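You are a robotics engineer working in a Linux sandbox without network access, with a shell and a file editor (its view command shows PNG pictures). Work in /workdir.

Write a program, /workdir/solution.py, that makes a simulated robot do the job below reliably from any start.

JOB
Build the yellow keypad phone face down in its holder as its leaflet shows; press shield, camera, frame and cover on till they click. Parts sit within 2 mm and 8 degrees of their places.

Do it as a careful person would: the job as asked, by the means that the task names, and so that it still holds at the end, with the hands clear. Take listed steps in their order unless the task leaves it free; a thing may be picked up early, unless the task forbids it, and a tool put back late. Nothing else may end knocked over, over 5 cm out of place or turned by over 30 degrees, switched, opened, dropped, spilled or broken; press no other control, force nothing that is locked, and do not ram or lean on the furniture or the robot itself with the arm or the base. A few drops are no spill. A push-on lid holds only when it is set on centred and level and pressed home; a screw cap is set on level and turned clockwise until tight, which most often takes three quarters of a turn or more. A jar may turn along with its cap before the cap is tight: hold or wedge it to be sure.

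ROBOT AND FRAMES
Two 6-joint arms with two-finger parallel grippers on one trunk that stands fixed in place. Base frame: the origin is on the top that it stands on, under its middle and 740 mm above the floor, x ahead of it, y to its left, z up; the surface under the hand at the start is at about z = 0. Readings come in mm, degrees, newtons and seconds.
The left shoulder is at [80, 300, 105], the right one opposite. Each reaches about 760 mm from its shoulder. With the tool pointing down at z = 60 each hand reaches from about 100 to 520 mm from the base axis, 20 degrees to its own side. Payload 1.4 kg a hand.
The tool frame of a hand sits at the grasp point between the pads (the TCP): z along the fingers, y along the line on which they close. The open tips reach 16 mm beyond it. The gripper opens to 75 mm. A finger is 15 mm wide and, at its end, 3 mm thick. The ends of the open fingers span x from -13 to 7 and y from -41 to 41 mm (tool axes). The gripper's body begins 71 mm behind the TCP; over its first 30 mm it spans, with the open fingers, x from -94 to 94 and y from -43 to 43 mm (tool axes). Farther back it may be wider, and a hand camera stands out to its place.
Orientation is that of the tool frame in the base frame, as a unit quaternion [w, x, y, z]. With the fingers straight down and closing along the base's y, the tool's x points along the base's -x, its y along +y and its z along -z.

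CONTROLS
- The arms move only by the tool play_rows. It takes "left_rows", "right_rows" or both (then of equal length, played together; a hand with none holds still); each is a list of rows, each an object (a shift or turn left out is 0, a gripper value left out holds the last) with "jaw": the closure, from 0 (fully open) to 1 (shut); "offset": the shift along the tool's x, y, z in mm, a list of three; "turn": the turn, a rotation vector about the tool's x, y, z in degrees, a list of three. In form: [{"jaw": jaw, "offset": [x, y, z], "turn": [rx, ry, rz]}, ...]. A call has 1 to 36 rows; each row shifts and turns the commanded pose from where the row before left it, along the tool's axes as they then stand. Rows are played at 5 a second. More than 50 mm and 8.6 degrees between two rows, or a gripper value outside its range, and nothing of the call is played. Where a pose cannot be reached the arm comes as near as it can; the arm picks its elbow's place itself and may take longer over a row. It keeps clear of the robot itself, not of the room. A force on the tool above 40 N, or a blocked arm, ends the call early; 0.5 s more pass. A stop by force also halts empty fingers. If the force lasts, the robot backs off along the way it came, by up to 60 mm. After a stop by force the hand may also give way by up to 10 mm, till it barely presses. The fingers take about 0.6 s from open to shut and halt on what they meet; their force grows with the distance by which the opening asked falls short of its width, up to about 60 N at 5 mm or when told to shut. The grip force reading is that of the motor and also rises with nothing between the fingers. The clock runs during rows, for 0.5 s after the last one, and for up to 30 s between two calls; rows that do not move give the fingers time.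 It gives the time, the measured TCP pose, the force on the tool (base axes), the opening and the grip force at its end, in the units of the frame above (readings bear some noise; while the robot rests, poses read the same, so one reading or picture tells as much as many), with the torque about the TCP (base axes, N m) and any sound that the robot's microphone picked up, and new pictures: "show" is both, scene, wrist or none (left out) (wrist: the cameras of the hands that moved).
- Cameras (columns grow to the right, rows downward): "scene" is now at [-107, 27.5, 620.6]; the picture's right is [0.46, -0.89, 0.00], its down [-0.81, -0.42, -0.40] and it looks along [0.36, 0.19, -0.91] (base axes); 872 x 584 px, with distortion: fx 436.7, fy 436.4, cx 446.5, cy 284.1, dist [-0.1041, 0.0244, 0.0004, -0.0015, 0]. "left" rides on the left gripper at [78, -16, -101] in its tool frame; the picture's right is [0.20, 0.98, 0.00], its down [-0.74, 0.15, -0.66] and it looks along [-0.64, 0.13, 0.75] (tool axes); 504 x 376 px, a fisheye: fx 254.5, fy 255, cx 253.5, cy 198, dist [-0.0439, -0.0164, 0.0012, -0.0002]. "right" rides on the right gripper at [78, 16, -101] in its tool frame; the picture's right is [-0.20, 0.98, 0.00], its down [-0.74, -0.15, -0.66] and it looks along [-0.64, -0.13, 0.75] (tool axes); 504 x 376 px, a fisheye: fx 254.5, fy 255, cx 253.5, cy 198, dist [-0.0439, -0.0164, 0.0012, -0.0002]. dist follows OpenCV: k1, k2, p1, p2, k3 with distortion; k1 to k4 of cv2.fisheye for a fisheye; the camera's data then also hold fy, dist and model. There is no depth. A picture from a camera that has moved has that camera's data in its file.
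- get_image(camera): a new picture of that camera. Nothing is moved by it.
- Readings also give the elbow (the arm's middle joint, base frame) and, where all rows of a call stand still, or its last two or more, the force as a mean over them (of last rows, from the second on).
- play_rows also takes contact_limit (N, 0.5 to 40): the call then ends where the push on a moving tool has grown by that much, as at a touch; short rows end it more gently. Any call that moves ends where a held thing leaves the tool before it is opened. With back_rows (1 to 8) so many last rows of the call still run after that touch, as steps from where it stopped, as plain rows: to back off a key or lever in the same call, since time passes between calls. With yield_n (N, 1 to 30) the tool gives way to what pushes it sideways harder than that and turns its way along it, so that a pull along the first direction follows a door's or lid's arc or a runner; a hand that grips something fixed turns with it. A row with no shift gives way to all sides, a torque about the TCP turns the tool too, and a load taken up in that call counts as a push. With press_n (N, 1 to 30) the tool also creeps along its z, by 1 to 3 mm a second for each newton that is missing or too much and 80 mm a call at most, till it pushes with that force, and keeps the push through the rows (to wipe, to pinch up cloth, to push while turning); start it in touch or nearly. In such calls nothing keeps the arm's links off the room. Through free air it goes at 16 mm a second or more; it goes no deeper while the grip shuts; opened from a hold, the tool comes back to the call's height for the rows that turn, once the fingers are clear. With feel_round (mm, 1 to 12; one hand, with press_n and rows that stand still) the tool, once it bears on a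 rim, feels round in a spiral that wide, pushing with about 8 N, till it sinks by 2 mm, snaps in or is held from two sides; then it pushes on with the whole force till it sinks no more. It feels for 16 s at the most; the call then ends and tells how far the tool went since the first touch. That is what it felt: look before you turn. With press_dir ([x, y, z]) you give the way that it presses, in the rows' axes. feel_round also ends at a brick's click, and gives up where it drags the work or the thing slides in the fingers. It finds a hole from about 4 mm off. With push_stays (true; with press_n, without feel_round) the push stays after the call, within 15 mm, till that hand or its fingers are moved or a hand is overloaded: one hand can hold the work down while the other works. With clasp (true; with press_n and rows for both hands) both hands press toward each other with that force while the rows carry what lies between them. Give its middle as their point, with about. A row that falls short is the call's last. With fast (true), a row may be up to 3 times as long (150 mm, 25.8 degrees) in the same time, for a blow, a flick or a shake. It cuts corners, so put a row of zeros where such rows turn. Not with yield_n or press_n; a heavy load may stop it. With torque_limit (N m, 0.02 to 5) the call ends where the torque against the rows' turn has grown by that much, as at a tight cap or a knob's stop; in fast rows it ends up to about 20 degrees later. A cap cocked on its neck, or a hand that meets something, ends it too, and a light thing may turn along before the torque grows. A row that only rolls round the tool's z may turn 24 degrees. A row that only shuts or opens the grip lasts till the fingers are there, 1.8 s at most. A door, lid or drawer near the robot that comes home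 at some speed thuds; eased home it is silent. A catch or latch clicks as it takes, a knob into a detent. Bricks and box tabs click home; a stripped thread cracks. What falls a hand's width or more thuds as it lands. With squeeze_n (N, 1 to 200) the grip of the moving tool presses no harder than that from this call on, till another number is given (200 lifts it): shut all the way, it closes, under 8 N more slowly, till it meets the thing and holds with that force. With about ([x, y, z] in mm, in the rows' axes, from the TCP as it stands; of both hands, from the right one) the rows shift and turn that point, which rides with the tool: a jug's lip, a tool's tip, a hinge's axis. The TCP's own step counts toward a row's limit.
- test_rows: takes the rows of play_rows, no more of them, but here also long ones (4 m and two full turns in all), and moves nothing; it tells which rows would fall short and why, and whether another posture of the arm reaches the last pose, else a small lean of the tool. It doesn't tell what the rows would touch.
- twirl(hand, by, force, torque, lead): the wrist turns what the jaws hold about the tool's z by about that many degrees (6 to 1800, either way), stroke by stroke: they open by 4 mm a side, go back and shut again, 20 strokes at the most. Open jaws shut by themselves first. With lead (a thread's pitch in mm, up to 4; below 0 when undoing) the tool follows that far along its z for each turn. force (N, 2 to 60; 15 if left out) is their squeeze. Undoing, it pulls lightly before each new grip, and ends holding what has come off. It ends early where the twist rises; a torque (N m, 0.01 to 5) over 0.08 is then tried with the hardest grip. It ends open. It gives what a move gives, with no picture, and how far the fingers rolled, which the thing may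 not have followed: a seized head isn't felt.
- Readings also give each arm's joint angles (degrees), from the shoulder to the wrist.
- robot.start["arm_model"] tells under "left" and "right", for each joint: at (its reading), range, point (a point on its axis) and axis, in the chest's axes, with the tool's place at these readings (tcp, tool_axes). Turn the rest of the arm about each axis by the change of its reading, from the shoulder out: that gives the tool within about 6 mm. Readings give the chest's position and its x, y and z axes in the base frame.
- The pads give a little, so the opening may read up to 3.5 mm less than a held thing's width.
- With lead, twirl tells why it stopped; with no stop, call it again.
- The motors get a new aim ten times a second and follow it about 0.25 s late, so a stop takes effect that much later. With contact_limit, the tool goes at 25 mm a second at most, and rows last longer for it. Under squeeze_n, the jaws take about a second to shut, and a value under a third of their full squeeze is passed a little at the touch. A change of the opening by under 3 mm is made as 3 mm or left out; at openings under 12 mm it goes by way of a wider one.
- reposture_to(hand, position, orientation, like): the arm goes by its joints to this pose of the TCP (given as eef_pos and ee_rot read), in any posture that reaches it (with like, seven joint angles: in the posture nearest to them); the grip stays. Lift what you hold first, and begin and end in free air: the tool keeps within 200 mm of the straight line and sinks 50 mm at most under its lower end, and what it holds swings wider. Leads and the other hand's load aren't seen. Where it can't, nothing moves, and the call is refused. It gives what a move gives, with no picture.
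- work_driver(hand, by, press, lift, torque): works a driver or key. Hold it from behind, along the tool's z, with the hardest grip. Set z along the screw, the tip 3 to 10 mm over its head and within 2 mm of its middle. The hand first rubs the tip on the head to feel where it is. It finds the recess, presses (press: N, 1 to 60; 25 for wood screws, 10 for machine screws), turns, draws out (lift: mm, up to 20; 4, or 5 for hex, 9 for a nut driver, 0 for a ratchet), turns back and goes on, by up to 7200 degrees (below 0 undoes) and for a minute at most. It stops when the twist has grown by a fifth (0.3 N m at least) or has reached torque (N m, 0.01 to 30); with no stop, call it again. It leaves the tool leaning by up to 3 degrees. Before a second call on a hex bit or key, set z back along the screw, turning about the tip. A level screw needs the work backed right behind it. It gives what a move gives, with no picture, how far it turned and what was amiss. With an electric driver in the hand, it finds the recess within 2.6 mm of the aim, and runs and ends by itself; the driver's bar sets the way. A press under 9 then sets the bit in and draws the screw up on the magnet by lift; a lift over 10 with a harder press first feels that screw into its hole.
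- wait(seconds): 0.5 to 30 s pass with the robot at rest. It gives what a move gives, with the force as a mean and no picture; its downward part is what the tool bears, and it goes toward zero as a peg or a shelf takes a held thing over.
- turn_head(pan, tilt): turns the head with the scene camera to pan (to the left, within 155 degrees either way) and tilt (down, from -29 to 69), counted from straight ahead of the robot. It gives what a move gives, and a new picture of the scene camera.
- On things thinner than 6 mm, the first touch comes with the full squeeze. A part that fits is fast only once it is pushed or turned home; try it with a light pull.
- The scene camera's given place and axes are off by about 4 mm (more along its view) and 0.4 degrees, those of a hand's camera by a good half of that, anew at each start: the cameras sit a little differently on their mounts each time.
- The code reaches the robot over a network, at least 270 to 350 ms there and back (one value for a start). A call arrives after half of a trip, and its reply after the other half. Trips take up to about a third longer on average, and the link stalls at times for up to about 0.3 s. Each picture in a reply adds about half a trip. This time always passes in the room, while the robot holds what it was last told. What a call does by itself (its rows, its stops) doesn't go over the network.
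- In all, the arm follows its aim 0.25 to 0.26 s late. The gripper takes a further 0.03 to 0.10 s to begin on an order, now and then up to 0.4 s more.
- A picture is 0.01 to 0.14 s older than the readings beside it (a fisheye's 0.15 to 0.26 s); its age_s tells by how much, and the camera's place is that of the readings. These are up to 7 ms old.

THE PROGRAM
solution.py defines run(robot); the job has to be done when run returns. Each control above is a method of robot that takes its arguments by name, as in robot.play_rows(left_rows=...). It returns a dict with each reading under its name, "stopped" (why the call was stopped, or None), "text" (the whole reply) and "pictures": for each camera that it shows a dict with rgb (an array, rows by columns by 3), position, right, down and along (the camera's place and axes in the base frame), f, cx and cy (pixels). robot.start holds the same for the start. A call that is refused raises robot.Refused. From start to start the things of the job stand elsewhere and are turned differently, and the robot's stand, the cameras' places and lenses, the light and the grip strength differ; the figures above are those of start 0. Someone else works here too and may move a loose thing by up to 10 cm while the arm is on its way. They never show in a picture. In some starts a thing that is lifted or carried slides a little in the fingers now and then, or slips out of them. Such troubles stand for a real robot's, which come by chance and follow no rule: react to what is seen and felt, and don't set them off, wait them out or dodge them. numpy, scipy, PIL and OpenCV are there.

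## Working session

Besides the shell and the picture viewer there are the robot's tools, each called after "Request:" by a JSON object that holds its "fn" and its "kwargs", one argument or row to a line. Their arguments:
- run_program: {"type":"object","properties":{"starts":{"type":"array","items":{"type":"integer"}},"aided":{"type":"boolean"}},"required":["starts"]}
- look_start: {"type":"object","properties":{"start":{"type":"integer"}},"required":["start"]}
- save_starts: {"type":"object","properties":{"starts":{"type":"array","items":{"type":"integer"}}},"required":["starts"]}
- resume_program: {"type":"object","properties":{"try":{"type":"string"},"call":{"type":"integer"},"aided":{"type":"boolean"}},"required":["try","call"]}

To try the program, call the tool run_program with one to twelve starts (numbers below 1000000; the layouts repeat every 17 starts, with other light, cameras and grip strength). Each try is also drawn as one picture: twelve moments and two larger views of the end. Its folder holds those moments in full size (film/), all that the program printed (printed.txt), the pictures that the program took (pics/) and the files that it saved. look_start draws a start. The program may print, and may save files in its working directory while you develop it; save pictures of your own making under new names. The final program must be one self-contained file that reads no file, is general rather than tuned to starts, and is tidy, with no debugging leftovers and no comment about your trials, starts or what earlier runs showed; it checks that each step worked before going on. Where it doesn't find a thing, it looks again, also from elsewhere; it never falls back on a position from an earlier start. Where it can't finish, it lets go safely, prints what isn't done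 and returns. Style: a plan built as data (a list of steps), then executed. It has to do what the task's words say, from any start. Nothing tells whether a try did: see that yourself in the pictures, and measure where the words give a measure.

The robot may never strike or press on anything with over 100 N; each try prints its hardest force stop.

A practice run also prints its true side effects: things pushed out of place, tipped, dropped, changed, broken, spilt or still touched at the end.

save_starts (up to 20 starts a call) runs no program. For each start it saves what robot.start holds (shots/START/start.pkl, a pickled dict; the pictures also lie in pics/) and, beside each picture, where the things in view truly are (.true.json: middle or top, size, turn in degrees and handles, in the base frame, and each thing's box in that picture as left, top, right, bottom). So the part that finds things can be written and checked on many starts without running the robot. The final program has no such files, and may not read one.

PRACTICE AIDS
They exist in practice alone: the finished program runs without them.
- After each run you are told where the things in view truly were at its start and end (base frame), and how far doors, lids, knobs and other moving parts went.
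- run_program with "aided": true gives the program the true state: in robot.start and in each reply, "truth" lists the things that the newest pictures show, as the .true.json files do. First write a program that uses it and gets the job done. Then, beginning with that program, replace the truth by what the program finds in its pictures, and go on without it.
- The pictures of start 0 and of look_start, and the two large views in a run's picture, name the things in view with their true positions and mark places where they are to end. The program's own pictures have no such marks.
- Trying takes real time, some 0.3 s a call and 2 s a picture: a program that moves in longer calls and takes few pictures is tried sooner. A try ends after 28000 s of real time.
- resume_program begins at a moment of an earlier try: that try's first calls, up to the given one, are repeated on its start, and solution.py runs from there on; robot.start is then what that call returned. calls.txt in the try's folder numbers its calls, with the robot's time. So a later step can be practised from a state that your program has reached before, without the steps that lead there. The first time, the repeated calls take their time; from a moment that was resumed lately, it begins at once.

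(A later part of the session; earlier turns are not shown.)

```bash
cd /workdir/runs; for s in 035*; do echo == $s; awk '/===== sim/,0' $s/lines.txt | grep -E "TRIAL|RESULT|drag|TROUBLE|Error" | cut -c1-200; done
```

```text
== 035_start1
[99] TRIAL sim offset -1.67 0.35 grip (0, 90, 0)
[102] RESULT sim [-4.02 -0.59  0.91  0.72  3.57 -0.88] misfit 6.62 3 [[334.0, -26.0, 30.0], [29.0, 32.0], -90.0, 4]
[108]   drag 1.00 [-0.58  4.02] [ 0.28 -0.58] 30.74 [-1.6, -0.7, 4.2] [[334.0, -26.0, 30.0], [29.0, 31.0], -90.0, 4]
[109]   drag 2.00 [-0.58  4.02] [ 0.95 -1.59] 30.34 [0.1, 0.4, 4.9] [[334.0, -26.0, 30.0], [29.0, 31.0], -90.0, 4]
[110]   drag 3.00 [-0.58  4.02] [ 0.71 -2.61] 30.58 [-2.0, -0.6, 4.1] [[334.0, -26.0, 30.0], [29.0, 31.0], -91.0, 4]
[111]   drag 4.00 [-0.58  4.02] [ 0.62 -5.04] 30.28 [-2.0, 1.1, 4.2] [[334.0, -28.0, 30.0], [29.0, 31.0], -90.0, 4]
[116] RESULT sim [-2.75 -0.6   0.86  0.54  3.27 -0.69] misfit 4.22 3 [[334.0, -28.0, 30.0], [29.0, 32.0], -90.0, 4]
[121]   drag 1.00 [-0.6   2.75] [ 0.6  -0.43] 30.49 [-0.5, -0.4, 4.5] [[334.0, -28.0, 30.0], [29.0, 31.0], -90.0, 4]
[122]   drag 2.00 [-0.6   2.75] [ 0.93 -1.69] 30.21 [-0.5, 1.3, 6.1] [[334.0, -28.0, 30.0], [29.0, 31.0], -90.0, 4]
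[123]   drag 3.00 [-0.6   2.75] [ 0.76 -2.01] 30.14 [-0.9, 2.2, 5.6] [[334.0, -28.0, 30.0], [29.0, 31.0], -90.0, 4]
[124]   drag 4.00 [-0.6   2.75] [ 0.85 -2.69] 30.30 [-0.9, 2.0, 5.9] [[334.0, -28.0, 30.0], [29.0, 31.0], -90.0, 4]
[125]   drag 5.00 [-0.6   2.75] [ 1.14 -4.49] 30.30 [0.4, 4.6, 5.8] [[334.0, -29.0, 30.0], [29.0, 31.0], -91.0, 4]
[130] RESULT sim [-1.3  -0.23  0.76  1.56  3.47 -1.23] misfit 2.08 3 [[334.0, -29.0, 30.0], [29.0, 31.0], -91.0, 4]
[137]   drag 1.00 [-0.23  1.3 ] [ 0.44 -0.36] 30.57 [-0.7, 1.1, 5.3] [[334.0, -29.0, 30.0], [29.0, 31.0], -91.0, 4]
[138]   drag 2.00 [-0.23  1.3 ] [ 0.59 -1.2 ] 30.58 [-2.0, 0.9, 3.9] [[334.0, -29.0, 30.0], [29.0, 31.0], -91.0, 4]
[139]   drag 3.00 [-0.23  1.3 ] [ 0.74 -1.77] 30.52 [0.0, 2.5, 5.7] [[334.0, -29.0, 30.0], [29.0, 31.0], -91.0, 4]
[140]   drag 4.00 [-0.23  1.3 ] [ 0.87 -2.39] 30.38 [-1.5, 2.3, 6.2] [[334.0, -29.0, 30.0], [29.0, 31.0], -91.0, 4]
[156] TRIAL motor offset 0.73 -1.22 grip (0, 90, 0)
[159] RESULT motor [ 0.52 -0.45  0.64 -1.97 -3.63 -0.67] misfit 0.73 3 [[377.0, -15.0, 32.0], [29.0, 35.0], -90.0, 4]
[179] TRIAL speaker offset 2.05 -0.43 grip (0, 90, 0)
[182] RESULT speaker [ 4.11 -1.43  1.29 -0.65 -3.73  2.11] misfit 6.55 3 [[291.0, -36.0, 33.0], [29.0, 36.0], -90.0, 6]
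[186]   drag 1.00 [-1.41 -4.12] [-0.19  0.83] 35.39 [-1.4, -3.2, 3.2] [[291.0, -36.0, 32.0], [29.0, 36.0], -90.0, 6]
[187]   drag 2.00 [-1.41 -4.12] [-0.33  1.17] 35.20 [-1.2, -1.0, 4.9] [[291.0, -36.0, 32.0], [29.0, 36.0], -90.0, 6]
[188]   drag 3.00 [-1.41 -4.12] [-0.43  1.44] 35.02 [-1.1, -3.6, 3.8] [[291.0, -36.0, 32.0], [29.0, 36.0], -90.0, 6]
[189]   drag 4.00 [-1.41 -4.12] [-0.14  1.9 ] 34.97 [-0.6, -2.7, 2.6] [[291.0, -35.0, 32.0], [29.0, 36.0], -90.0, 6]
[190]   drag 5.00 [-1.41 -4.12] [1.2  5.33] 34.56 [-2.3, -3.3, 3.0] [[292.0, -33.0, 32.0], [29.0, 35.0], -90.0, 5]
[195] RESULT speaker [ 1.69 -0.33  1.09  0.44 -2.94  1.45] misfit 2.29 3 [[292.0, -33.0, 32.0], [29.0, 36.0], -90.0, 5]
[199]   drag 1.00 [-0.32 -1.69] [-0.54  0.68] 34.82 [-1.7, -1.0, 3.4] [[292.0, -33.0, 32.0], [29.0, 35.0], -90.0, 5]
[200]   drag 2.00 [-0.32 -1.69] [-0.9   1.32] 34.81 [-2.2, -3.6, 3.2] [[292.0, -33.0, 32.0], [29.0, 35.0], -90.0, 5]
[201]   drag 3.00 [-0.32 -1.69] [-0.85  1.57] 34.73 [-0.4, -2.3, 3.6] [[292.0, -33.0, 32.0], [29.0, 35.0], -90.0, 5]
[202]   drag 4.00 [-0.32 -1.69] [-1.13  1.91] 34.58 [-2.2, -3.3, 3.4] [[292.0, -33.0, 32.0], [29.0, 35.0], -90.0, 5]
[203]   drag 5.00 [-0.32 -1.69] [-0.16  4.4 ] 34.48 [-3.0, -3.7, 2.4] [[292.0, -33.0, 32.0], [29.0, 35.0], -90.0, 5]
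[208] RESULT speaker [ 1.68 -0.29  1.08  0.33 -2.64  1.17] misfit 2.22 3 [[292.0, -33.0, 32.0], [29.0, 36.0], -90.0, 5]
[212]   drag 1.00 [-0.28 -1.68] [-0.56  0.63] 34.91 [-0.1, -0.7, 4.5] [[292.0, -33.0, 32.0], [29.0, 35.0], -90.0, 5]
[213]   drag 2.00 [-0.28 -1.68] [-0.98  1.14] 35.05 [-1.1, -2.5, 4.0] [[292.0, -33.0, 32.0], [29.0, 35.0], -90.0, 5]
[214]   drag 3.00 [-0.28 -1.68] [-1.25  1.87] 34.75 [1.1, -1.8, 4.6] [[292.0, -33.0, 32.0], [29.0, 35.0], -90.0, 5]
[215]   drag 4.00 [-0.28 -1.68] [-1.19  2.01] 34.67 [-1.6, -4.3, 2.6] [[292.0, -33.0, 32.0], [29.0, 35.0], -90.0, 5]
[216]   drag 5.00 [-0.28 -1.68] [-1.06  2.28] 34.62 [-1.1, -4.2, 3.4] [[292.0, -33.0, 32.0], [29.0, 35.0], -90.0, 5]
== 035_start13
[86] TRIAL sim offset 1.78 0.61 grip (1, 90, 1)
[89] RESULT sim [ 1.5   0.37  0.63  1.24 -2.45 -1.28] misfit 1.85 3 [[335.0, 168.0, 30.0], [29.0, 31.0], -91.0, 4]
[93]   drag 1.00 [ 0.37 -1.5 ] [0.39 1.06] 30.32 [-0.7, 0.0, 4.1] [[335.0, 168.0, 30.0], [29.0, 31.0], -91.0, 4]
[94]   drag 2.00 [ 0.37 -1.5 ] [0.05 1.61] 30.26 [-1.0, -1.5, 5.3] [[335.0, 168.0, 30.0], [29.0, 31.0], -91.0, 4]
[95]   drag 3.00 [ 0.37 -1.5 ] [-0.51  2.26] 30.12 [-0.9, -1.9, 5.7] [[335.0, 168.0, 30.0], [29.0, 31.0], -91.0, 4]
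[96]   drag 4.00 [ 0.37 -1.5 ] [-0.85  3.27] 30.10 [-0.6, -2.5, 6.7] [[335.0, 169.0, 30.0], [29.0, 31.0], -91.0, 4]
[101] RESULT sim [ 1.02  0.19  0.42  2.45 -1.6  -1.26] misfit 1.22 3 [[335.0, 169.0, 30.0], [29.0, 31.0], -91.0, 4]
[105]   drag 1.00 [ 0.19 -1.02] [0.42 0.87] 30.28 [0.2, -1.6, 3.7] [[335.0, 169.0, 30.0], [29.0, 31.0], -91.0, 4]
[106]   drag 2.00 [ 0.19 -1.02] [0.23 1.37] 30.20 [-0.6, -1.5, 4.7] [[335.0, 169.0, 30.0], [29.0, 31.0], -91.0, 4]
[107]   drag 3.00 [ 0.19 -1.02] [-0.03  1.91] 30.16 [-0.2, -1.8, 6.4] [[335.0, 169.0, 30.0], [29.0, 31.0], -91.0, 4]
[108]   drag 4.00 [ 0.19 -1.02] [-0.49  2.35] 30.23 [0.0, -2.2, 7.1] [[335.0, 169.0, 30.0], [29.0, 31.0], -91.0, 4]
[113] RESULT sim [ 1.    0.1   0.38  1.75 -1.95 -1.48] misfit 1.18 3 [[335.0, 169.0, 30.0], [29.0, 31.0], -91.0, 4]
[117]   drag 1.00 [ 0.1 -1. ] [0.14 0.88] 30.26 [-2.0, -0.9, 3.5] [[335.0, 169.0, 30.0], [29.0, 31.0], -91.0, 4]
[118]   drag 2.00 [ 0.1 -1. ] [-0.    1.36] 30.31 [0.1, -0.6, 4.0] [[335.0, 169.0, 30.0], [29.0, 31.0], -91.0, 4]
[119]   drag 3.00 [ 0.1 -1. ] [-0.48  2.  ] 30.19 [-1.7, -2.3, 3.5] [[335.0, 169.0, 30.0], [29.0, 31.0], -91.0, 4]
[137] TRIAL motor offset -1.39 1.65 grip (0, 90, 0)
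[140] RESULT motor [-0.84  0.32  0.41 -1.43 -1.91 -1.65] misfit 1.03 3 [[378.0, 188.0, 32.0], [29.0, 36.0], -90.0, 18]
[144]   drag 1.00 [0.32 0.84] [-0.31 -0.74] 34.83 [-1.6, 1.1, 5.5] [[378.0, 188.0, 32.0], [29.0, 36.0], -90.0, 18]
[145]   drag 2.00 [0.32 0.84] [-0.61 -1.96] 34.47 [-0.4, 1.9, 5.0] [[378.0, 188.0, 32.0], [29.0, 36.0], -90.0, 18]
[150] RESULT motor [-0.89  0.27  0.48 -2.72 -2.25 -1.6 ] misfit 1.19 3 [[378.0, 188.0, 32.0], [29.0, 36.0], -90.0, 18]
[155]   drag 1.00 [0.28 0.89] [-0.12 -0.94] 34.92 [0.1, 1.6, 4.8] [[378.0, 188.0, 32.0], [29.0, 36.0], -90.0, 18]
[156]   drag 2.00 [0.28 0.89] [-0.44 -1.43] 34.75 [-1.1, 2.2, 5.3] [[378.0, 188.0, 32.0], [29.0, 36.0], -90.0, 18]
[157]   drag 3.00 [0.28 0.89] [-1.35 -3.22] 34.60 [-0.9, 2.9, 4.1] [[378.0, 187.0, 32.0], [29.0, 36.0], -90.0, 18]
[162] RESULT motor [-0.75  0.19  0.43 -2.32  0.76 -0.98] misfit 0.41 3 [[378.0, 187.0, 32.0], [29.0, 36.0], -90.0, 18]
[180] TRIAL speaker offset 1.35 0.66 grip (1, 90, 0)
[183] RESULT speaker [ 0.16  0.38  0.07 -2.17  0.07  2.04] misfit 0.34 3 [[293.0, 168.0, 31.0], [29.0, 34.0], -90.0, 0]
== 035_start3
[96] TRIAL sim offset -1.09 -0.80 grip (1, 270, 0)
[99] RESULT sim [ 0.07 -2.49  0.64 -4.89  0.84  3.52] misfit 3.67 3 [[333.0, -130.0, 30.0], [29.0, 32.0], -87.0, 7]
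[103]   drag 1.00 [-2.49 -0.06] [ 0.47 -0.47] 30.44 [-1.2, -0.2, 3.3] [[333.0, -130.0, 30.0], [29.0, 31.0], -87.0, 6]
[104]   drag 2.00 [-2.49 -0.06] [ 0.98 -0.72] 30.47 [-2.7, -1.1, 3.6] [[333.0, -130.0, 30.0], [29.0, 31.0], -87.0, 6]
[105]   drag 3.00 [-2.49 -0.06] [ 1.36 -0.89] 30.33 [-3.7, -0.9, 3.5] [[333.0, -130.0, 30.0], [29.0, 31.0], -87.0, 6]
[106]   drag 4.00 [-2.49 -0.06] [8.77 1.43] 29.37 [-1.9, 0.1, 3.2] [[336.0, -130.0, 29.0], [29.0, 30.0], -90.0, 0]
[111] RESULT sim [-0.35  0.54 -0.04  1.48  0.44 -0.06] misfit 0.17 3 [[336.0, -130.0, 29.0], [29.0, 30.0], -90.0, 0]
[124] TRIAL motor offset 0.38 1.36 grip (0, 90, 0)
[127] RESULT motor [-0.09  0.13  0.51 -0.91 -0.91 -0.38] misfit 0.13 3 [[379.0, -114.0, 32.0], [29.0, 35.0], -91.0, 7]
[140] TRIAL speaker offset 0.01 -1.54 grip (0, 90, 0)
[143] RESULT speaker [-0.29 -2.44  1.08 -6.44  0.71  2.51] misfit 2.91 3 [[291.0, -132.0, 32.0], [29.0, 36.0], -90.0, 8]
[147]   drag 1.00 [-2.44  0.3 ] [ 0.67 -0.56] 34.82 [-1.9, -0.3, 4.1] [[291.0, -132.0, 32.0], [29.0, 36.0], -90.0, 8]
[148]   drag 2.00 [-2.44  0.3 ] [ 1.05 -0.94] 34.73 [-3.2, -0.2, 4.1] [[291.0, -132.0, 32.0], [29.0, 36.0], -90.0, 8]
[149]   drag 3.00 [-2.44  0.3 ] [ 1.39 -1.16] 34.77 [-1.9, 1.0, 4.3] [[291.0, -132.0, 32.0], [29.0, 36.0], -90.0, 8]
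[150]   drag 4.00 [-2.44  0.3 ] [ 2.5  -1.67] 34.43 [-3.1, -0.2, 4.2] [[292.0, -132.0, 32.0], [29.0, 35.0], -90.0, 8]
[151]   drag 5.00 [-2.44  0.3 ] [ 3.21 -1.78] 34.60 [-4.1, 0.2, 3.1] [[293.0, -132.0, 32.0], [29.0, 35.0], -90.0, 7]
[156] RESULT speaker [ 0.23 -0.99  0.99 -6.84  0.29  1.31] misfit 2.22 3 [[292.0, -132.0, 32.0], [29.0, 36.0], -90.0, 7]
[161]   drag 1.00 [-0.99 -0.22] [0.18 0.16] 34.69 [-1.8, -1.9, 4.1] [[292.0, -132.0, 32.0], [29.0, 35.0], -90.0, 7]
[162]   drag 2.00 [-0.99 -0.22] [ 0.67 -0.26] 34.60 [-2.3, -1.9, 4.2] [[292.0, -132.0, 32.0], [29.0, 35.0], -90.0, 7]
[163]   drag 3.00 [-0.99 -0.22] [ 1.06 -0.49] 34.64 [-3.0, -1.2, 3.3] [[293.0, -132.0, 32.0], [29.0, 35.0], -90.0, 7]
[164]   drag 4.00 [-0.99 -0.22] [4.84 1.46] 33.47 [-3.1, -0.5, 1.5] [[294.0, -132.0, 31.0], [29.0, 34.0], -90.0, 0]
[169] RESULT speaker [-0.14  0.42  0.25 -1.66  0.33  2.04] misfit 0.62 3 [[294.0, -132.0, 31.0], [29.0, 34.0], -90.0, 0]
== 035_start4
[113] TRIAL sim offset -1.28 -1.14 grip (0, 90, 0)
[116] RESULT sim [-5.08 -1.89  1.08 -0.68  3.6  -0.87] misfit 8.65 3 [[333.0, -26.0, 31.0], [29.0, 32.0], -91.0, 5]
[120]   drag 1.00 [-1.87  5.09] [ 0.55 -0.34] 30.49 [0.3, 1.0, 4.4] [[333.0, -26.0, 30.0], [29.0, 32.0], -91.0, 5]
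[121]   drag 2.00 [-1.87  5.09] [ 0.85 -1.08] 30.23 [-0.9, 0.6, 5.6] [[333.0, -26.0, 30.0], [29.0, 32.0], -91.0, 5]
[122]   drag 3.00 [-1.87  5.09] [ 0.96 -1.73] 30.00 [-0.9, 1.7, 5.3] [[333.0, -26.0, 30.0], [29.0, 32.0], -91.0, 5]
[123]   drag 4.00 [-1.87  5.09] [ 0.94 -2.71] 30.10 [-1.2, 1.6, 7.1] [[333.0, -26.0, 30.0], [29.0, 32.0], -91.0, 5]
[124]   drag 5.00 [-1.87  5.09] [ 1.09 -3.97] 30.22 [-0.9, 2.3, 4.3] [[333.0, -26.0, 30.0], [29.0, 32.0], -91.0, 4]
[129] RESULT sim [-4.66 -1.6   0.97 -0.22  3.27 -0.94] misfit 7.86 3 [[333.0, -26.0, 30.0], [29.0, 32.0], -91.0, 4]
[133]   drag 1.00 [-1.58  4.67] [ 0.35 -0.47] 30.55 [0.3, 1.7, 5.0] [[333.0, -26.0, 30.0], [29.0, 32.0], -91.0, 4]
[134]   drag 2.00 [-1.58  4.67] [ 0.65 -1.46] 30.30 [0.6, 2.3, 6.0] [[333.0, -26.0, 30.0], [29.0, 32.0], -91.0, 4]
[135]   drag 3.00 [-1.58  4.67] [ 0.89 -2.05] 30.26 [0.0, 1.9, 6.5] [[333.0, -26.0, 30.0], [29.0, 32.0], -91.0, 4]
[136]   drag 4.00 [-1.58  4.67] [ 0.56 -3.03] 30.18 [-2.4, 0.6, 4.0] [[333.0, -26.0, 30.0], [29.0, 32.0], -91.0, 4]
[137]   drag 5.00 [-1.58  4.67] [ 2.22 -6.96] 30.07 [-2.4, 0.0, 3.9] [[333.0, -27.0, 30.0], [29.0, 32.0], -91.0, 4]
[142] RESULT sim [-4.02 -1.32  0.96 -0.14  3.29 -1.15] misfit 6.64 3 [[333.0, -27.0, 30.0], [29.0, 32.0], -91.0, 4]
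[148]   drag 1.00 [-1.31  4.03] [ 0.54 -0.89] 30.55 [-1.3, -0.1, 3.5] [[333.0, -27.0, 30.0], [29.0, 32.0], -91.0, 4]
[149]   drag 2.00 [-1.31  4.03] [ 0.69 -1.46] 30.48 [-0.3, 1.4, 5.1] [[333.0, -27.0, 30.0], [29.0, 32.0], -91.0, 4]
[150]   drag 3.00 [-1.31  4.03] [ 0.65 -2.34] 30.35 [-2.4, 0.6, 3.4] [[333.0, -27.0, 30.0], [29.0, 32.0], -91.0, 4]
[151]   drag 4.00 [-1.31  4.03] [ 3.23 -7.28] 30.32 [-1.2, 0.9, 2.2] [[334.0, -27.0, 30.0], [29.0, 31.0], -91.0, 4]
[173] TRIAL motor offset -1.48 -0.47 grip (0, 90, 0)
[176] RESULT motor [ 0.05 -0.43  0.86 -3.46 -8.52 -2.38] misfit 1.69 3 [[378.0, -13.0, 32.0], [29.0, 35.0], -91.0, 5]
[180]   drag 1.00 [-0.43 -0.05] [ 0.48 -0.61] 35.21 [-0.4, -0.7, 5.2] [[378.0, -13.0, 32.0], [29.0, 35.0], -91.0, 5]
[181]   drag 2.00 [-0.43 -0.05] [ 1.16 -1.3 ] 35.01 [-3.2, -1.5, 5.2] [[378.0, -13.0, 32.0], [29.0, 35.0], -91.0, 5]
[182]   drag 3.00 [-0.43 -0.05] [ 1.62 -1.37] 35.04 [-2.9, -1.7, 4.4] [[378.0, -13.0, 32.0], [29.0, 35.0], -91.0, 5]
[187] RESULT motor [ 0.38 -0.36  0.22 -1.71 -8.69 -0.45] misfit 0.42 3 [[378.0, -14.0, 31.0], [29.0, 34.0], -91.0, 0]
[201] TRIAL speaker offset 1.78 -0.31 grip (0, 90, 0)
[204] RESULT speaker [ 0.02  0.11  0.11 -1.08 -0.39  3.01] misfit 0.35 3 [[293.0, -33.0, 31.0], [29.0, 34.0], -89.0, 0]
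== 035_start7
[81] TRIAL sim offset 1.25 0.89 grip (0, 90, 0)
[84] RESULT sim [ 1.5  -0.7   0.48  0.87 -2.39 -3.57] misfit 1.84 3 [[334.0, -32.0, 30.0], [29.0, 32.0], -94.0, 4]
[88]   drag 1.00 [-0.71 -1.49] [-0.7   0.96] 30.62 [-0.9, -1.2, 3.6] [[334.0, -32.0, 30.0], [29.0, 32.0], -94.0, 4]
[89]   drag 2.00 [-0.71 -1.49] [-1.21  1.42] 30.30 [-0.3, -1.1, 5.4] [[334.0, -32.0, 30.0], [29.0, 32.0], -94.0, 4]
[90]   drag 3.00 [-0.71 -1.49] [-1.18  1.64] 30.23 [-1.6, -3.5, 3.4] [[334.0, -32.0, 30.0], [29.0, 32.0], -94.0, 4]
[91]   drag 4.00 [-0.71 -1.49] [-1.24  2.3 ] 30.27 [-1.4, -3.5, 4.3] [[334.0, -31.0, 30.0], [29.0, 32.0], -94.0, 4]
[92]   drag 5.00 [-0.71 -1.49] [2.31 7.67] 29.30 [-1.4, -4.0, 3.7] [[336.0, -29.0, 29.0], [29.0, 30.0], -89.0, 0]
[97] RESULT sim [-0.38  0.12 -0.29  2.22  1.09  0.18] misfit 0.01 3 [[336.0, -29.0, 29.0], [29.0, 30.0], -89.0, 0]
[113] TRIAL motor offset 0.49 -1.55 grip (0, 90, 0)
[116] RESULT motor [ 1.05 -2.97  1.13 -4.58 -7.86 -1.31] misfit 4.59 3 [[376.0, -14.0, 33.0], [29.0, 36.0], -90.0, 8]
[121]   drag 1.00 [-2.97 -1.04] [ 0.17 -0.22] 35.83 [-1.9, -2.1, 4.0] [[376.0, -14.0, 32.0], [29.0, 36.0], -90.0, 8]
[122]   drag 2.00 [-2.97 -1.04] [ 0.76 -0.8 ] 35.86 [-2.3, -1.5, 4.9] [[376.0, -14.0, 32.0], [29.0, 36.0], -90.0, 8]
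[123]   drag 3.00 [-2.97 -1.04] [ 1.17 -1.02] 35.90 [-1.5, -1.9, 5.7] [[376.0, -14.0, 32.0], [29.0, 36.0], -90.0, 8]
[124]   drag 4.00 [-2.97 -1.04] [ 1.34 -0.71] 35.85 [-4.5, -2.5, 4.8] [[376.0, -14.0, 32.0], [29.0, 36.0], -90.0, 8]
[125]   drag 5.00 [-2.97 -1.04] [ 1.71 -0.71] 35.82 [-3.8, -1.7, 3.6] [[376.0, -14.0, 32.0], [29.0, 36.0], -90.0, 8]
[130] RESULT motor [ 0.67 -2.84  1.04 -4.58 -3.62 -1.14] misfit 4.32 3 [[376.0, -14.0, 33.0], [29.0, 36.0], -90.0, 8]
[135]   drag 1.00 [-2.84 -0.66] [ 0.56 -0.46] 36.19 [-1.9, -1.9, 4.8] [[376.0, -14.0, 32.0], [29.0, 36.0], -90.0, 8]
[136]   drag 2.00 [-2.84 -0.66] [ 1.03 -0.72] 36.20 [-2.3, 0.0, 5.0] [[376.0, -14.0, 32.0], [29.0, 36.0], -90.0, 8]
[137]   drag 3.00 [-2.84 -0.66] [ 1.31 -0.75] 35.94 [-1.7, -0.8, 4.9] [[376.0, -14.0, 32.0], [29.0, 36.0], -90.0, 8]
[138]   drag 4.00 [-2.84 -0.66] [ 1.56 -0.89] 35.88 [-4.9, -2.1, 3.7] [[376.0, -14.0, 32.0], [29.0, 36.0], -90.0, 8]
[139]   drag 5.00 [-2.84 -0.66] [ 1.94 -1.18] 35.96 [-5.1, -3.0, 4.1] [[376.0, -14.0, 32.0], [29.0, 36.0], -90.0, 8]
[144] RESULT motor [ 1.   -2.84  1.13 -4.46 -7.64 -1.13] misfit 4.34 3 [[376.0, -14.0, 33.0], [29.0, 36.0], -90.0, 8]
[151]   drag 1.00 [-2.85 -0.99] [ 0.27 -0.32] 36.10 [-0.5, 0.4, 5.4] [[376.0, -14.0, 32.0], [29.0, 36.0], -90.0, 8]
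[152]   drag 2.00 [-2.85 -0.99] [ 0.64 -0.52] 35.91 [-3.9, -1.7, 4.5] [[376.0, -14.0, 32.0], [29.0, 36.0], -90.0, 8]
[153]   drag 3.00 [-2.85 -0.99] [ 0.77 -0.48] 35.94 [-3.0, -1.2, 5.5] [[376.0, -14.0, 32.0], [29.0, 36.0], -90.0, 8]
[154]   drag 4.00 [-2.85 -0.99] [ 1.08 -0.54] 35.88 [-4.8, -2.5, 3.5] [[376.0, -14.0, 32.0], [29.0, 36.0], -90.0, 8]
[155]   drag 5.00 [-2.85 -0.99] [ 1.82 -0.78] 36.15 [-3.3, -1.2, 4.2] [[376.0, -14.0, 32.0], [29.0, 36.0], -90.0, 8]
[175] TRIAL speaker offset -0.69 1.82 grip (0, 90, 0)
[178] RESULT speaker [ 0.04  0.06  0.24 -0.53  0.38  1.95] misfit 0.50 3 [[293.0, -32.0, 31.0], [29.0, 34.0], -90.0, 0]
== 035_start9
[95] TRIAL sim offset 0.35 1.36 grip (0, 90, 0)
[98] RESULT sim [0.06 2.19 0.83 6.26 0.78 1.4 ] misfit 3.06 3 [[337.0, -30.0, 30.0], [29.0, 31.0], -89.0, 6]
[105]   drag 1.00 [ 2.19 -0.08] [-1.03  0.56] 30.74 [-1.8, -1.5, 4.1] [[337.0, -30.0, 30.0], [30.0, 31.0], -89.0, 4]
[106]   drag 2.00 [ 2.19 -0.08] [-2.15  1.2 ] 30.57 [2.1, 0.4, 4.2] [[336.0, -30.0, 30.0], [29.0, 31.0], -89.0, 6]
[107]   drag 3.00 [ 2.19 -0.08] [-3.09  0.79] 30.28 [0.3, -2.4, 4.6] [[336.0, -30.0, 30.0], [29.0, 31.0], -89.0, 6]
[108]   drag 4.00 [ 2.19 -0.08] [-3.61  1.06] 30.35 [3.9, 1.2, 6.0] [[336.0, -30.0, 30.0], [29.0, 31.0], -89.0, 6]
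[113] RESULT sim [0.03 1.81 0.71 6.69 0.6  1.14] misfit 2.33 3 [[336.0, -30.0, 30.0], [29.0, 31.0], -89.0, 6]
[118]   drag 1.00 [ 1.81 -0.05] [-0.75  0.57] 30.63 [1.1, -0.3, 5.9] [[336.0, -30.0, 30.0], [29.0, 31.0], -89.0, 6]
[119]   drag 2.00 [ 1.81 -0.05] [-1.4   0.66] 30.43 [1.8, -0.2, 6.8] [[336.0, -30.0, 30.0], [29.0, 31.0], -89.0, 6]
[120]   drag 3.00 [ 1.81 -0.05] [-2.26  0.79] 30.28 [2.1, -1.0, 5.2] [[336.0, -30.0, 30.0], [29.0, 31.0], -89.0, 6]
[121]   drag 4.00 [ 1.81 -0.05] [-2.62  1.1 ] 30.22 [4.6, 1.4, 7.3] [[336.0, -30.0, 30.0], [29.0, 31.0], -89.0, 6]
[122]   drag 5.00 [ 1.81 -0.05] [-6.45  0.14] 29.12 [2.9, -0.7, 5.5] [[334.0, -31.0, 29.0], [29.0, 30.0], -90.0, 0]
[127] RESULT sim [ 0.25 -0.25 -0.26  1.24  1.15 -0.01] misfit -0.02 3 [[334.0, -31.0, 29.0], [29.0, 30.0], -90.0, 0]
[143] TRIAL motor offset -0.60 -1.39 grip (0, 90, 0)
[146] RESULT motor [ 0.09 -1.7   1.3  -1.58 -7.31 -0.59] misfit 2.34 3 [[376.0, -14.0, 33.0], [30.0, 36.0], -90.0, 3]
[153]   drag 1.00 [-1.7  -0.08] [ 0.27 -0.59] 36.37 [0.0, 0.5, 5.9] [[375.0, -14.0, 32.0], [29.0, 36.0], -93.0, 8]
[154]   drag 2.00 [-1.7  -0.08] [ 1.31 -1.46] 36.17 [-2.6, -2.6, 3.2] [[375.0, -14.0, 32.0], [29.0, 36.0], -94.0, 8]
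[155]   drag 3.00 [-1.7  -0.08] [ 2.46 -1.77] 36.08 [-2.3, -1.1, 3.0] [[376.0, -14.0, 32.0], [29.0, 36.0], -94.0, 8]
[156]   drag 4.00 [-1.7  -0.08] [ 3.25 -2.01] 35.81 [-5.0, -3.0, 3.1] [[377.0, -14.0, 32.0], [29.0, 36.0], -94.0, 8]
[161] RESULT motor [ 0.28 -2.11  1.21 -4.77 -6.88 -3.5 ] misfit 2.68 3 [[377.0, -14.0, 32.0], [29.0, 36.0], -94.0, 8]
[165]   drag 1.00 [-2.11 -0.26] [ 0.35 -0.6 ] 36.03 [-1.9, -1.9, 5.9] [[377.0, -14.0, 32.0], [29.0, 36.0], -94.0, 8]
[166]   drag 2.00 [-2.11 -0.26] [ 1.12 -1.41] 36.12 [-3.0, -1.5, 4.8] [[377.0, -14.0, 32.0], [29.0, 36.0], -94.0, 8]
[167]   drag 3.00 [-2.11 -0.26] [ 1.56 -1.74] 35.95 [-4.2, -1.6, 4.5] [[377.0, -14.0, 32.0], [29.0, 36.0], -94.0, 8]
[168]   drag 4.00 [-2.11 -0.26] [ 1.76 -1.8 ] 36.01 [-3.5, -1.2, 5.1] [[377.0, -14.0, 32.0], [29.0, 36.0], -94.0, 8]
[169]   drag 5.00 [-2.11 -0.26] [13.27 -0.29] 33.88 [-1.9, -1.1, 1.6] [[377.0, -14.0, 32.0], [29.0, 36.0], -94.0, 8]
[174] RESULT motor [  0.39  -1.97   1.25  -3.93 -10.85  -3.77] misfit 2.58 3 [[377.0, -14.0, 32.0], [29.0, 36.0], -94.0, 8]
[178]   drag 1.00 [-1.98 -0.38] [ 0.38 -0.8 ] 36.02 [-1.0, -0.8, 5.8] [[377.0, -14.0, 32.0], [29.0, 36.0], -94.0, 8]
[179]   drag 2.00 [-1.98 -0.38] [ 1.1  -1.34] 35.82 [-0.3, 0.5, 7.0] [[377.0, -14.0, 32.0], [29.0, 36.0], -94.0, 8]
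[180]   drag 3.00 [-1.98 -0.38] [ 1.45 -1.73] 35.64 [-3.6, -2.9, 4.1] [[377.0, -14.0, 32.0], [29.0, 36.0], -94.0, 8]
[181]   drag 4.00 [-1.98 -0.38] [ 1.64 -1.95] 35.67 [-5.1, -2.0, 3.8] [[377.0, -14.0, 32.0], [29.0, 36.0], -94.0, 8]
[182]   drag 5.00 [-1.98 -0.38] [ 2.27 -2.16] 36.06 [-3.6, -0.3, 5.5] [[377.0, -14.0, 32.0], [29.0, 36.0], -94.0, 8]
[196] TRIAL speaker offset 1.21 -1.76 grip (0, 90, 0)
[199] RESULT speaker [ 1.62 -2.19  1.15 -6.05 -0.22  0.92] misfit 2.48 3 [[291.0, -34.0, 33.0], [29.0, 36.0], -90.0, 8]
[203]   drag 1.00 [-2.2  -1.61] [ 0.32 -0.  ] 35.36 [-1.7, -1.9, 3.5] [[291.0, -34.0, 33.0], [30.0, 36.0], -90.0, 5]
[204]   drag 2.00 [-2.2  -1.61] [ 1.13 -0.04] 34.87 [-1.6, -1.8, 4.2] [[291.0, -34.0, 32.0], [29.0, 36.0], -90.0, 8]
[205]   drag 3.00 [-2.2  -1.61] [ 1.41 -0.35] 34.84 [-2.4, -2.2, 4.6] [[291.0, -34.0, 32.0], [29.0, 36.0], -90.0, 8]
[206]   drag 4.00 [-2.2  -1.61] [ 1.76 -0.56] 34.91 [-2.1, -2.0, 3.0] [[291.0, -34.0, 32.0], [29.0, 36.0], -90.0, 8]
[207]   drag 5.00 [-2.2  -1.61] [3.62 0.96] 34.64 [-2.8, -3.8, 2.7] [[292.0, -33.0, 32.0], [29.0, 36.0], -90.0, 8]
[212] RESULT speaker [ 1.32 -1.94  1.14 -6.58 -0.23  1.73] misfit 2.39 3 [[291.0, -33.0, 33.0], [29.0, 36.0], -90.0, 8]
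[216]   drag 1.00 [-1.94 -1.31] [ 0.41 -0.07] 34.88 [0.3, 1.4, 3.8] [[291.0, -33.0, 32.0], [29.0, 36.0], -90.0, 8]
[217]   drag 2.00 [-1.94 -1.31] [ 0.7  -0.32] 34.61 [-1.8, -2.0, 4.2] [[291.0, -33.0, 32.0], [29.0, 36.0], -90.0, 8]
[218]   drag 3.00 [-1.94 -1.31] [ 1.22 -0.36] 34.63 [-2.6, -3.4, 4.2] [[291.0, -33.0, 32.0], [29.0, 36.0], -90.0, 8]
[219]   drag 4.00 [-1.94 -1.31] [2.11 0.09] 34.79 [-2.2, -3.8, 2.4] [[292.0, -33.0, 32.0], [29.0, 36.0], -90.0, 8]
[220]   drag 5.00 [-1.94 -1.31] [5.61 2.55] 34.55 [-2.0, -2.7, 3.0] [[292.0, -33.0, 32.0], [29.0, 36.0], -90.0, 8]
[225] RESULT speaker [ 1.4  -1.92  1.18 -6.66 -1.05  0.76] misfit 2.63 3 [[291.0, -33.0, 33.0], [29.0, 36.0], -90.0, 8]
[229]   drag 1.00 [-1.93 -1.39] [0.13 0.14] 35.30 [-1.1, -1.9, 3.6] [[291.0, -33.0, 33.0], [30.0, 36.0], -90.0, 5]
[230]   drag 2.00 [-1.93 -1.39] [0.53 0.18] 35.21 [-0.6, -1.5, 4.6] [[291.0, -33.0, 33.0], [29.0, 36.0], -90.0, 6]
[231]   drag 3.00 [-1.93 -1.39] [1.04 0.12] 35.05 [-2.2, -2.8, 3.8] [[291.0, -33.0, 33.0], [29.0, 36.0], -90.0, 7]
[232]   drag 4.00 [-1.93 -1.39] [1.46 0.35] 34.82 [-3.3, -3.8, 3.9] [[292.0, -33.0, 32.0], [29.0, 36.0], -90.0, 8]
[233]   drag 5.00 [-1.93 -1.39] [2.34 0.06] 34.88 [-3.4, -3.8, 3.8] [[292.0, -33.0, 32.0], [29.0, 36.0], -91.0, 8]
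```

```bash
cd /workdir/dev; cat look.py; sed -n 1,140p src/c_vision.py
```

```text
from pics import *
def around(run,calls,point,size=110,scale=2.8,cols=5):
    LOG,OBS=load(run); ims=[]
    for i in calls:
        for cam,p in LOG[i][2]['pictures'].items():
            P=Picture(unslim(p),cam); u=P.project(carry(inv(P.read),point)); im=unslim(p)['rgb']
            if 20<u[0]<im.shape[1]-20 and 20<u[1]<im.shape[0]-20:
                im=cv2.resize(cv2.getRectSubPix(im,(size,size),tuple(map(float,u))),None,fx=scale,fy=scale,interpolation=cv2.INTER_CUBIC); cv2.putText(im,'%d %s'%(i,cam),(5,18),0,0.6,(255,0,0),2); ims.append(im)
    save(tile(ims[:15],cols))
if __name__=='__main__': around(sys.argv[1],eval(sys.argv[2]),eval(sys.argv[3]),*map(eval,sys.argv[4:]))
# ---------------------------------------------------------------- pictures

OPPONENT = np.array([[0.22, 0.22, 0.22], [0.7, -0.7, 0.0], [0.35, 0.35, -0.7]], np.float32)
FINE = 3        # a model is painted this much finer than it is compared
SOFT = 1.1      # the lens's blur in pixels
CREASE = 0.18    # how much light is lost for each mm that a spot lies under its surroundings
HALO = 4.0      # how far those surroundings reach
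RIDGE = 3.0     # how firmly the sides keep their usual brightness
TRUST = 0.1     # neighbouring cells are far from independent witnesses


class Picture:
    """One picture with its lens; `hidden` marks the pixels that show nothing of the table."""

    def __init__(self, data, camera):
        self.camera = camera
        self.rgb = np.asarray(data["rgb"], np.float32)
        self.read = pose(data["position"], upright([data["right"], data["down"], data["along"]]))
        self.focal = np.array([data["f"], data.get("fy", data["f"])])
        self.centre = np.array([data["cx"], data["cy"]])
        self.dist = np.array(data["dist"], float)
        self.fisheye = data["model"] == "fisheye"
        self.hidden = np.zeros(self.rgb.shape[:2], np.uint8)
        if self.fisheye:
            rows, columns = np.indices(self.hidden.shape)
            self.hidden[np.hypot(columns - self.centre[0], rows - self.centre[1]) > 0.93 * self.focal[0]] = 1

    def project(self, points):
        """Pixels of points given in the camera's frame."""
        k = self.dist
        if self.fisheye:
            radius = np.hypot(points[..., 0], points[..., 1]) + 1e-9
            angle = np.minimum(np.arctan2(radius, points[..., 2]), 1.4)
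            a2 = angle * angle
            bent = angle * (1 + a2 * (k[0] + a2 * (k[1] + a2 * (k[2] + a2 * k[3]))))
            return points[..., :2] * (bent / radius)[..., None] * self.focal + self.centre
        depth = np.maximum(points[..., 2], 1.0)
        x, y = np.clip(points[..., 0] / depth, -1.6, 1.6), np.clip(points[..., 1] / depth, -1.6, 1.6)
        r2 = x * x + y * y
        bent = 1 + r2 * (k[0] + r2 * (k[1] + r2 * k[4]))
        return np.stack([x * bent + 2 * k[2] * x * y + k[3] * (r2 + 2 * x * x),
                         y * bent + k[2] * (r2 + 2 * y * y) + 2 * k[3] * x * y], -1) * self.focal + self.centre

    def outline(self, points):
        """The pixels covered by the convex hull of points given in the camera's frame."""
        hull = cv2.convexHull((points[:, :2] / np.maximum(points[:, 2:], 1.0)).astype(np.float32))[:, 0]
        edge = np.concatenate([np.linspace(a, b, 8, endpoint=False) for a, b in zip(hull, np.roll(hull, -1, 0))])
        pixels = self.project(np.c_[edge, np.ones(len(edge))])
        return cv2.fillPoly(np.zeros_like(self.hidden), [np.round(pixels * 16).astype(np.int32)], 1, shift=4)


@dataclass
class Painting:
    """A model on a sheet; all values are weighted by the share of the cell that it covers."""
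    colours: np.ndarray
    cover: np.ndarray
    sides: np.ndarray       # upright faces that look along x and along y
    heights: np.ndarray


class Sheet:
    """A rectangle of a level plane in some thing's frame, on which picture and model are compared."""

    def __init__(self, low, high, level, cell):
        self.cell, self.level = cell, level
        self.size = (np.ceil((np.subtract(high[:2], low[:2])) / cell / 4) * 4).astype(int)
        self.origin = (np.add(high[:2], low[:2]) - (self.size - 1) * cell) / 2

    def points(self, stride, rim=0):
        """The middles of blocks of cells."""
        x, y = ((np.arange(-rim, n // stride + rim) * stride + (stride - 1) / 2) * self.cell + o
                for n, o in zip(self.size, self.origin))
        return np.stack(np.broadcast_arrays(x[None, :], y[:, None], self.level), -1)

    def sample(self, picture, thing, hidden=None):
        """The picture laid on the sheet and where it is valid; `thing` is in the camera's frame."""
        pixels = picture.project(carry(thing, self.points(4, rim=1))).astype(np.float32)
        pixels = np.ascontiguousarray(cv2.resize(pixels, None, fx=4, fy=4)[4:-4, 4:-4])
        hidden = picture.hidden if hidden is None else picture.hidden | hidden
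        image = cv2.remap(picture.rgb, pixels, None, cv2.INTER_LINEAR, borderMode=cv2.BORDER_REPLICATE)
        valid = cv2.remap(1 - hidden, pixels, None, cv2.INTER_NEAREST)
        return image, valid.astype(np.float32)

    def paint(self, shape, eye, place=None):
        """The shape as seen from the eye."""
        place = np.eye(4) if place is None else place
        points = carry(place, shape.points)
        spots = eye[:2] + (points[:, :2] - eye[:2]) * ((eye[2] - self.level) / np.maximum(eye[2] - points[:, 2:], 5))
        spots = np.round((((spots - self.origin) / self.cell + 0.5) * FINE - 0.5) * 16).astype(np.int32)
        facing = np.einsum("ij,ij->i", shape.normals, carry(inv(place), eye) - shape.points[shape.ends[:-1]]) > 0
        facing &= (np.maximum.reduceat(spots, shape.ends[:-1]) > 0).all(1)
        facing &= (np.minimum.reduceat(spots, shape.ends[:-1]) < self.size * FINE * 16).all(1)
        layers = []
        for inks in shape.inks:
            canvas = np.zeros((self.size[1] * FINE, self.size[0] * FINE, len(inks[0])), np.uint8)
            for face in np.flatnonzero(facing):
                cv2.fillPoly(canvas, [spots[shape.ends[face]:shape.ends[face + 1]]], inks[face], shift=4)
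            layers.append(cv2.resize(canvas, tuple(self.size), interpolation=cv2.INTER_AREA).astype(np.float32))
        cover = layers[0][..., 3] / 255
        return Painting(layers[0][..., :3], cover, layers[1][..., :2] / 255, layers[1][..., 2] / 6 - float(inv(place)[2, 3]) * cover)


def blur(image, sigma):
    return cv2.GaussianBlur(image, (0, 0), sigma, borderType=cv2.BORDER_REPLICATE)


def spread(image, weight, sigma):
    """Local weighted mean of an image."""
    return blur(image * weight[..., None], sigma) / (blur(weight, sigma) + 1e-4)[..., None]


def contrast(image, valid, floor=2.5):
    """Edges of brightness and colour, each scaled to the contrast around it."""
    colours = image @ OPPONENT.T
    band = spread(colours, valid, 0.8) - spread(colours, valid, 3.0)
    energy = blur((band * band).sum(-1) * valid, 3.5) / (blur(valid, 3.5) + 1e-4)
    return band * (valid / np.sqrt(energy + floor * floor))[..., None]


def grain(image, valid, floor=1.5):
    """The way the edges run, whatever their sign: a vector at twice their angle, 1 long where they are clear."""
    gy, gx = np.gradient(spread(image @ OPPONENT.T, valid, 0.6), axis=(0, 1))
    xx, yy, xy = (gx * gx).sum(-1), (gy * gy).sum(-1), (gx * gy).sum(-1)
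    return np.dstack([xx - yy, 2 * xy]) * (~grow(valid < 0.5, 1) / (xx + yy + floor * floor))[..., None]


def outline_grain(cover):
    """The grain of a painting's outline, weighted by its sharpness, and the way that it faces in quarter turns."""
    gy, gx = np.gradient(blur(cover, 0.7))
    return np.dstack([gx * gx - gy * gy, 2 * gx * gy]), np.round(np.arctan2(gy, gx) / np.pi * 2) % 4


def agreement(one, other):
    """Local correlation of two contrast images."""
    return blur((one * other).sum(-1), 3.0) / np.sqrt(
        blur((one * one).sum(-1), 3.0) * blur((other * other).sum(-1), 3.0) + 1e-2)


def grow(mask, cells):
    kernel = cv2.getStructuringElement(cv2.MORPH_ELLIPSE, (2 * cells + 1, 2 * cells + 1))
```

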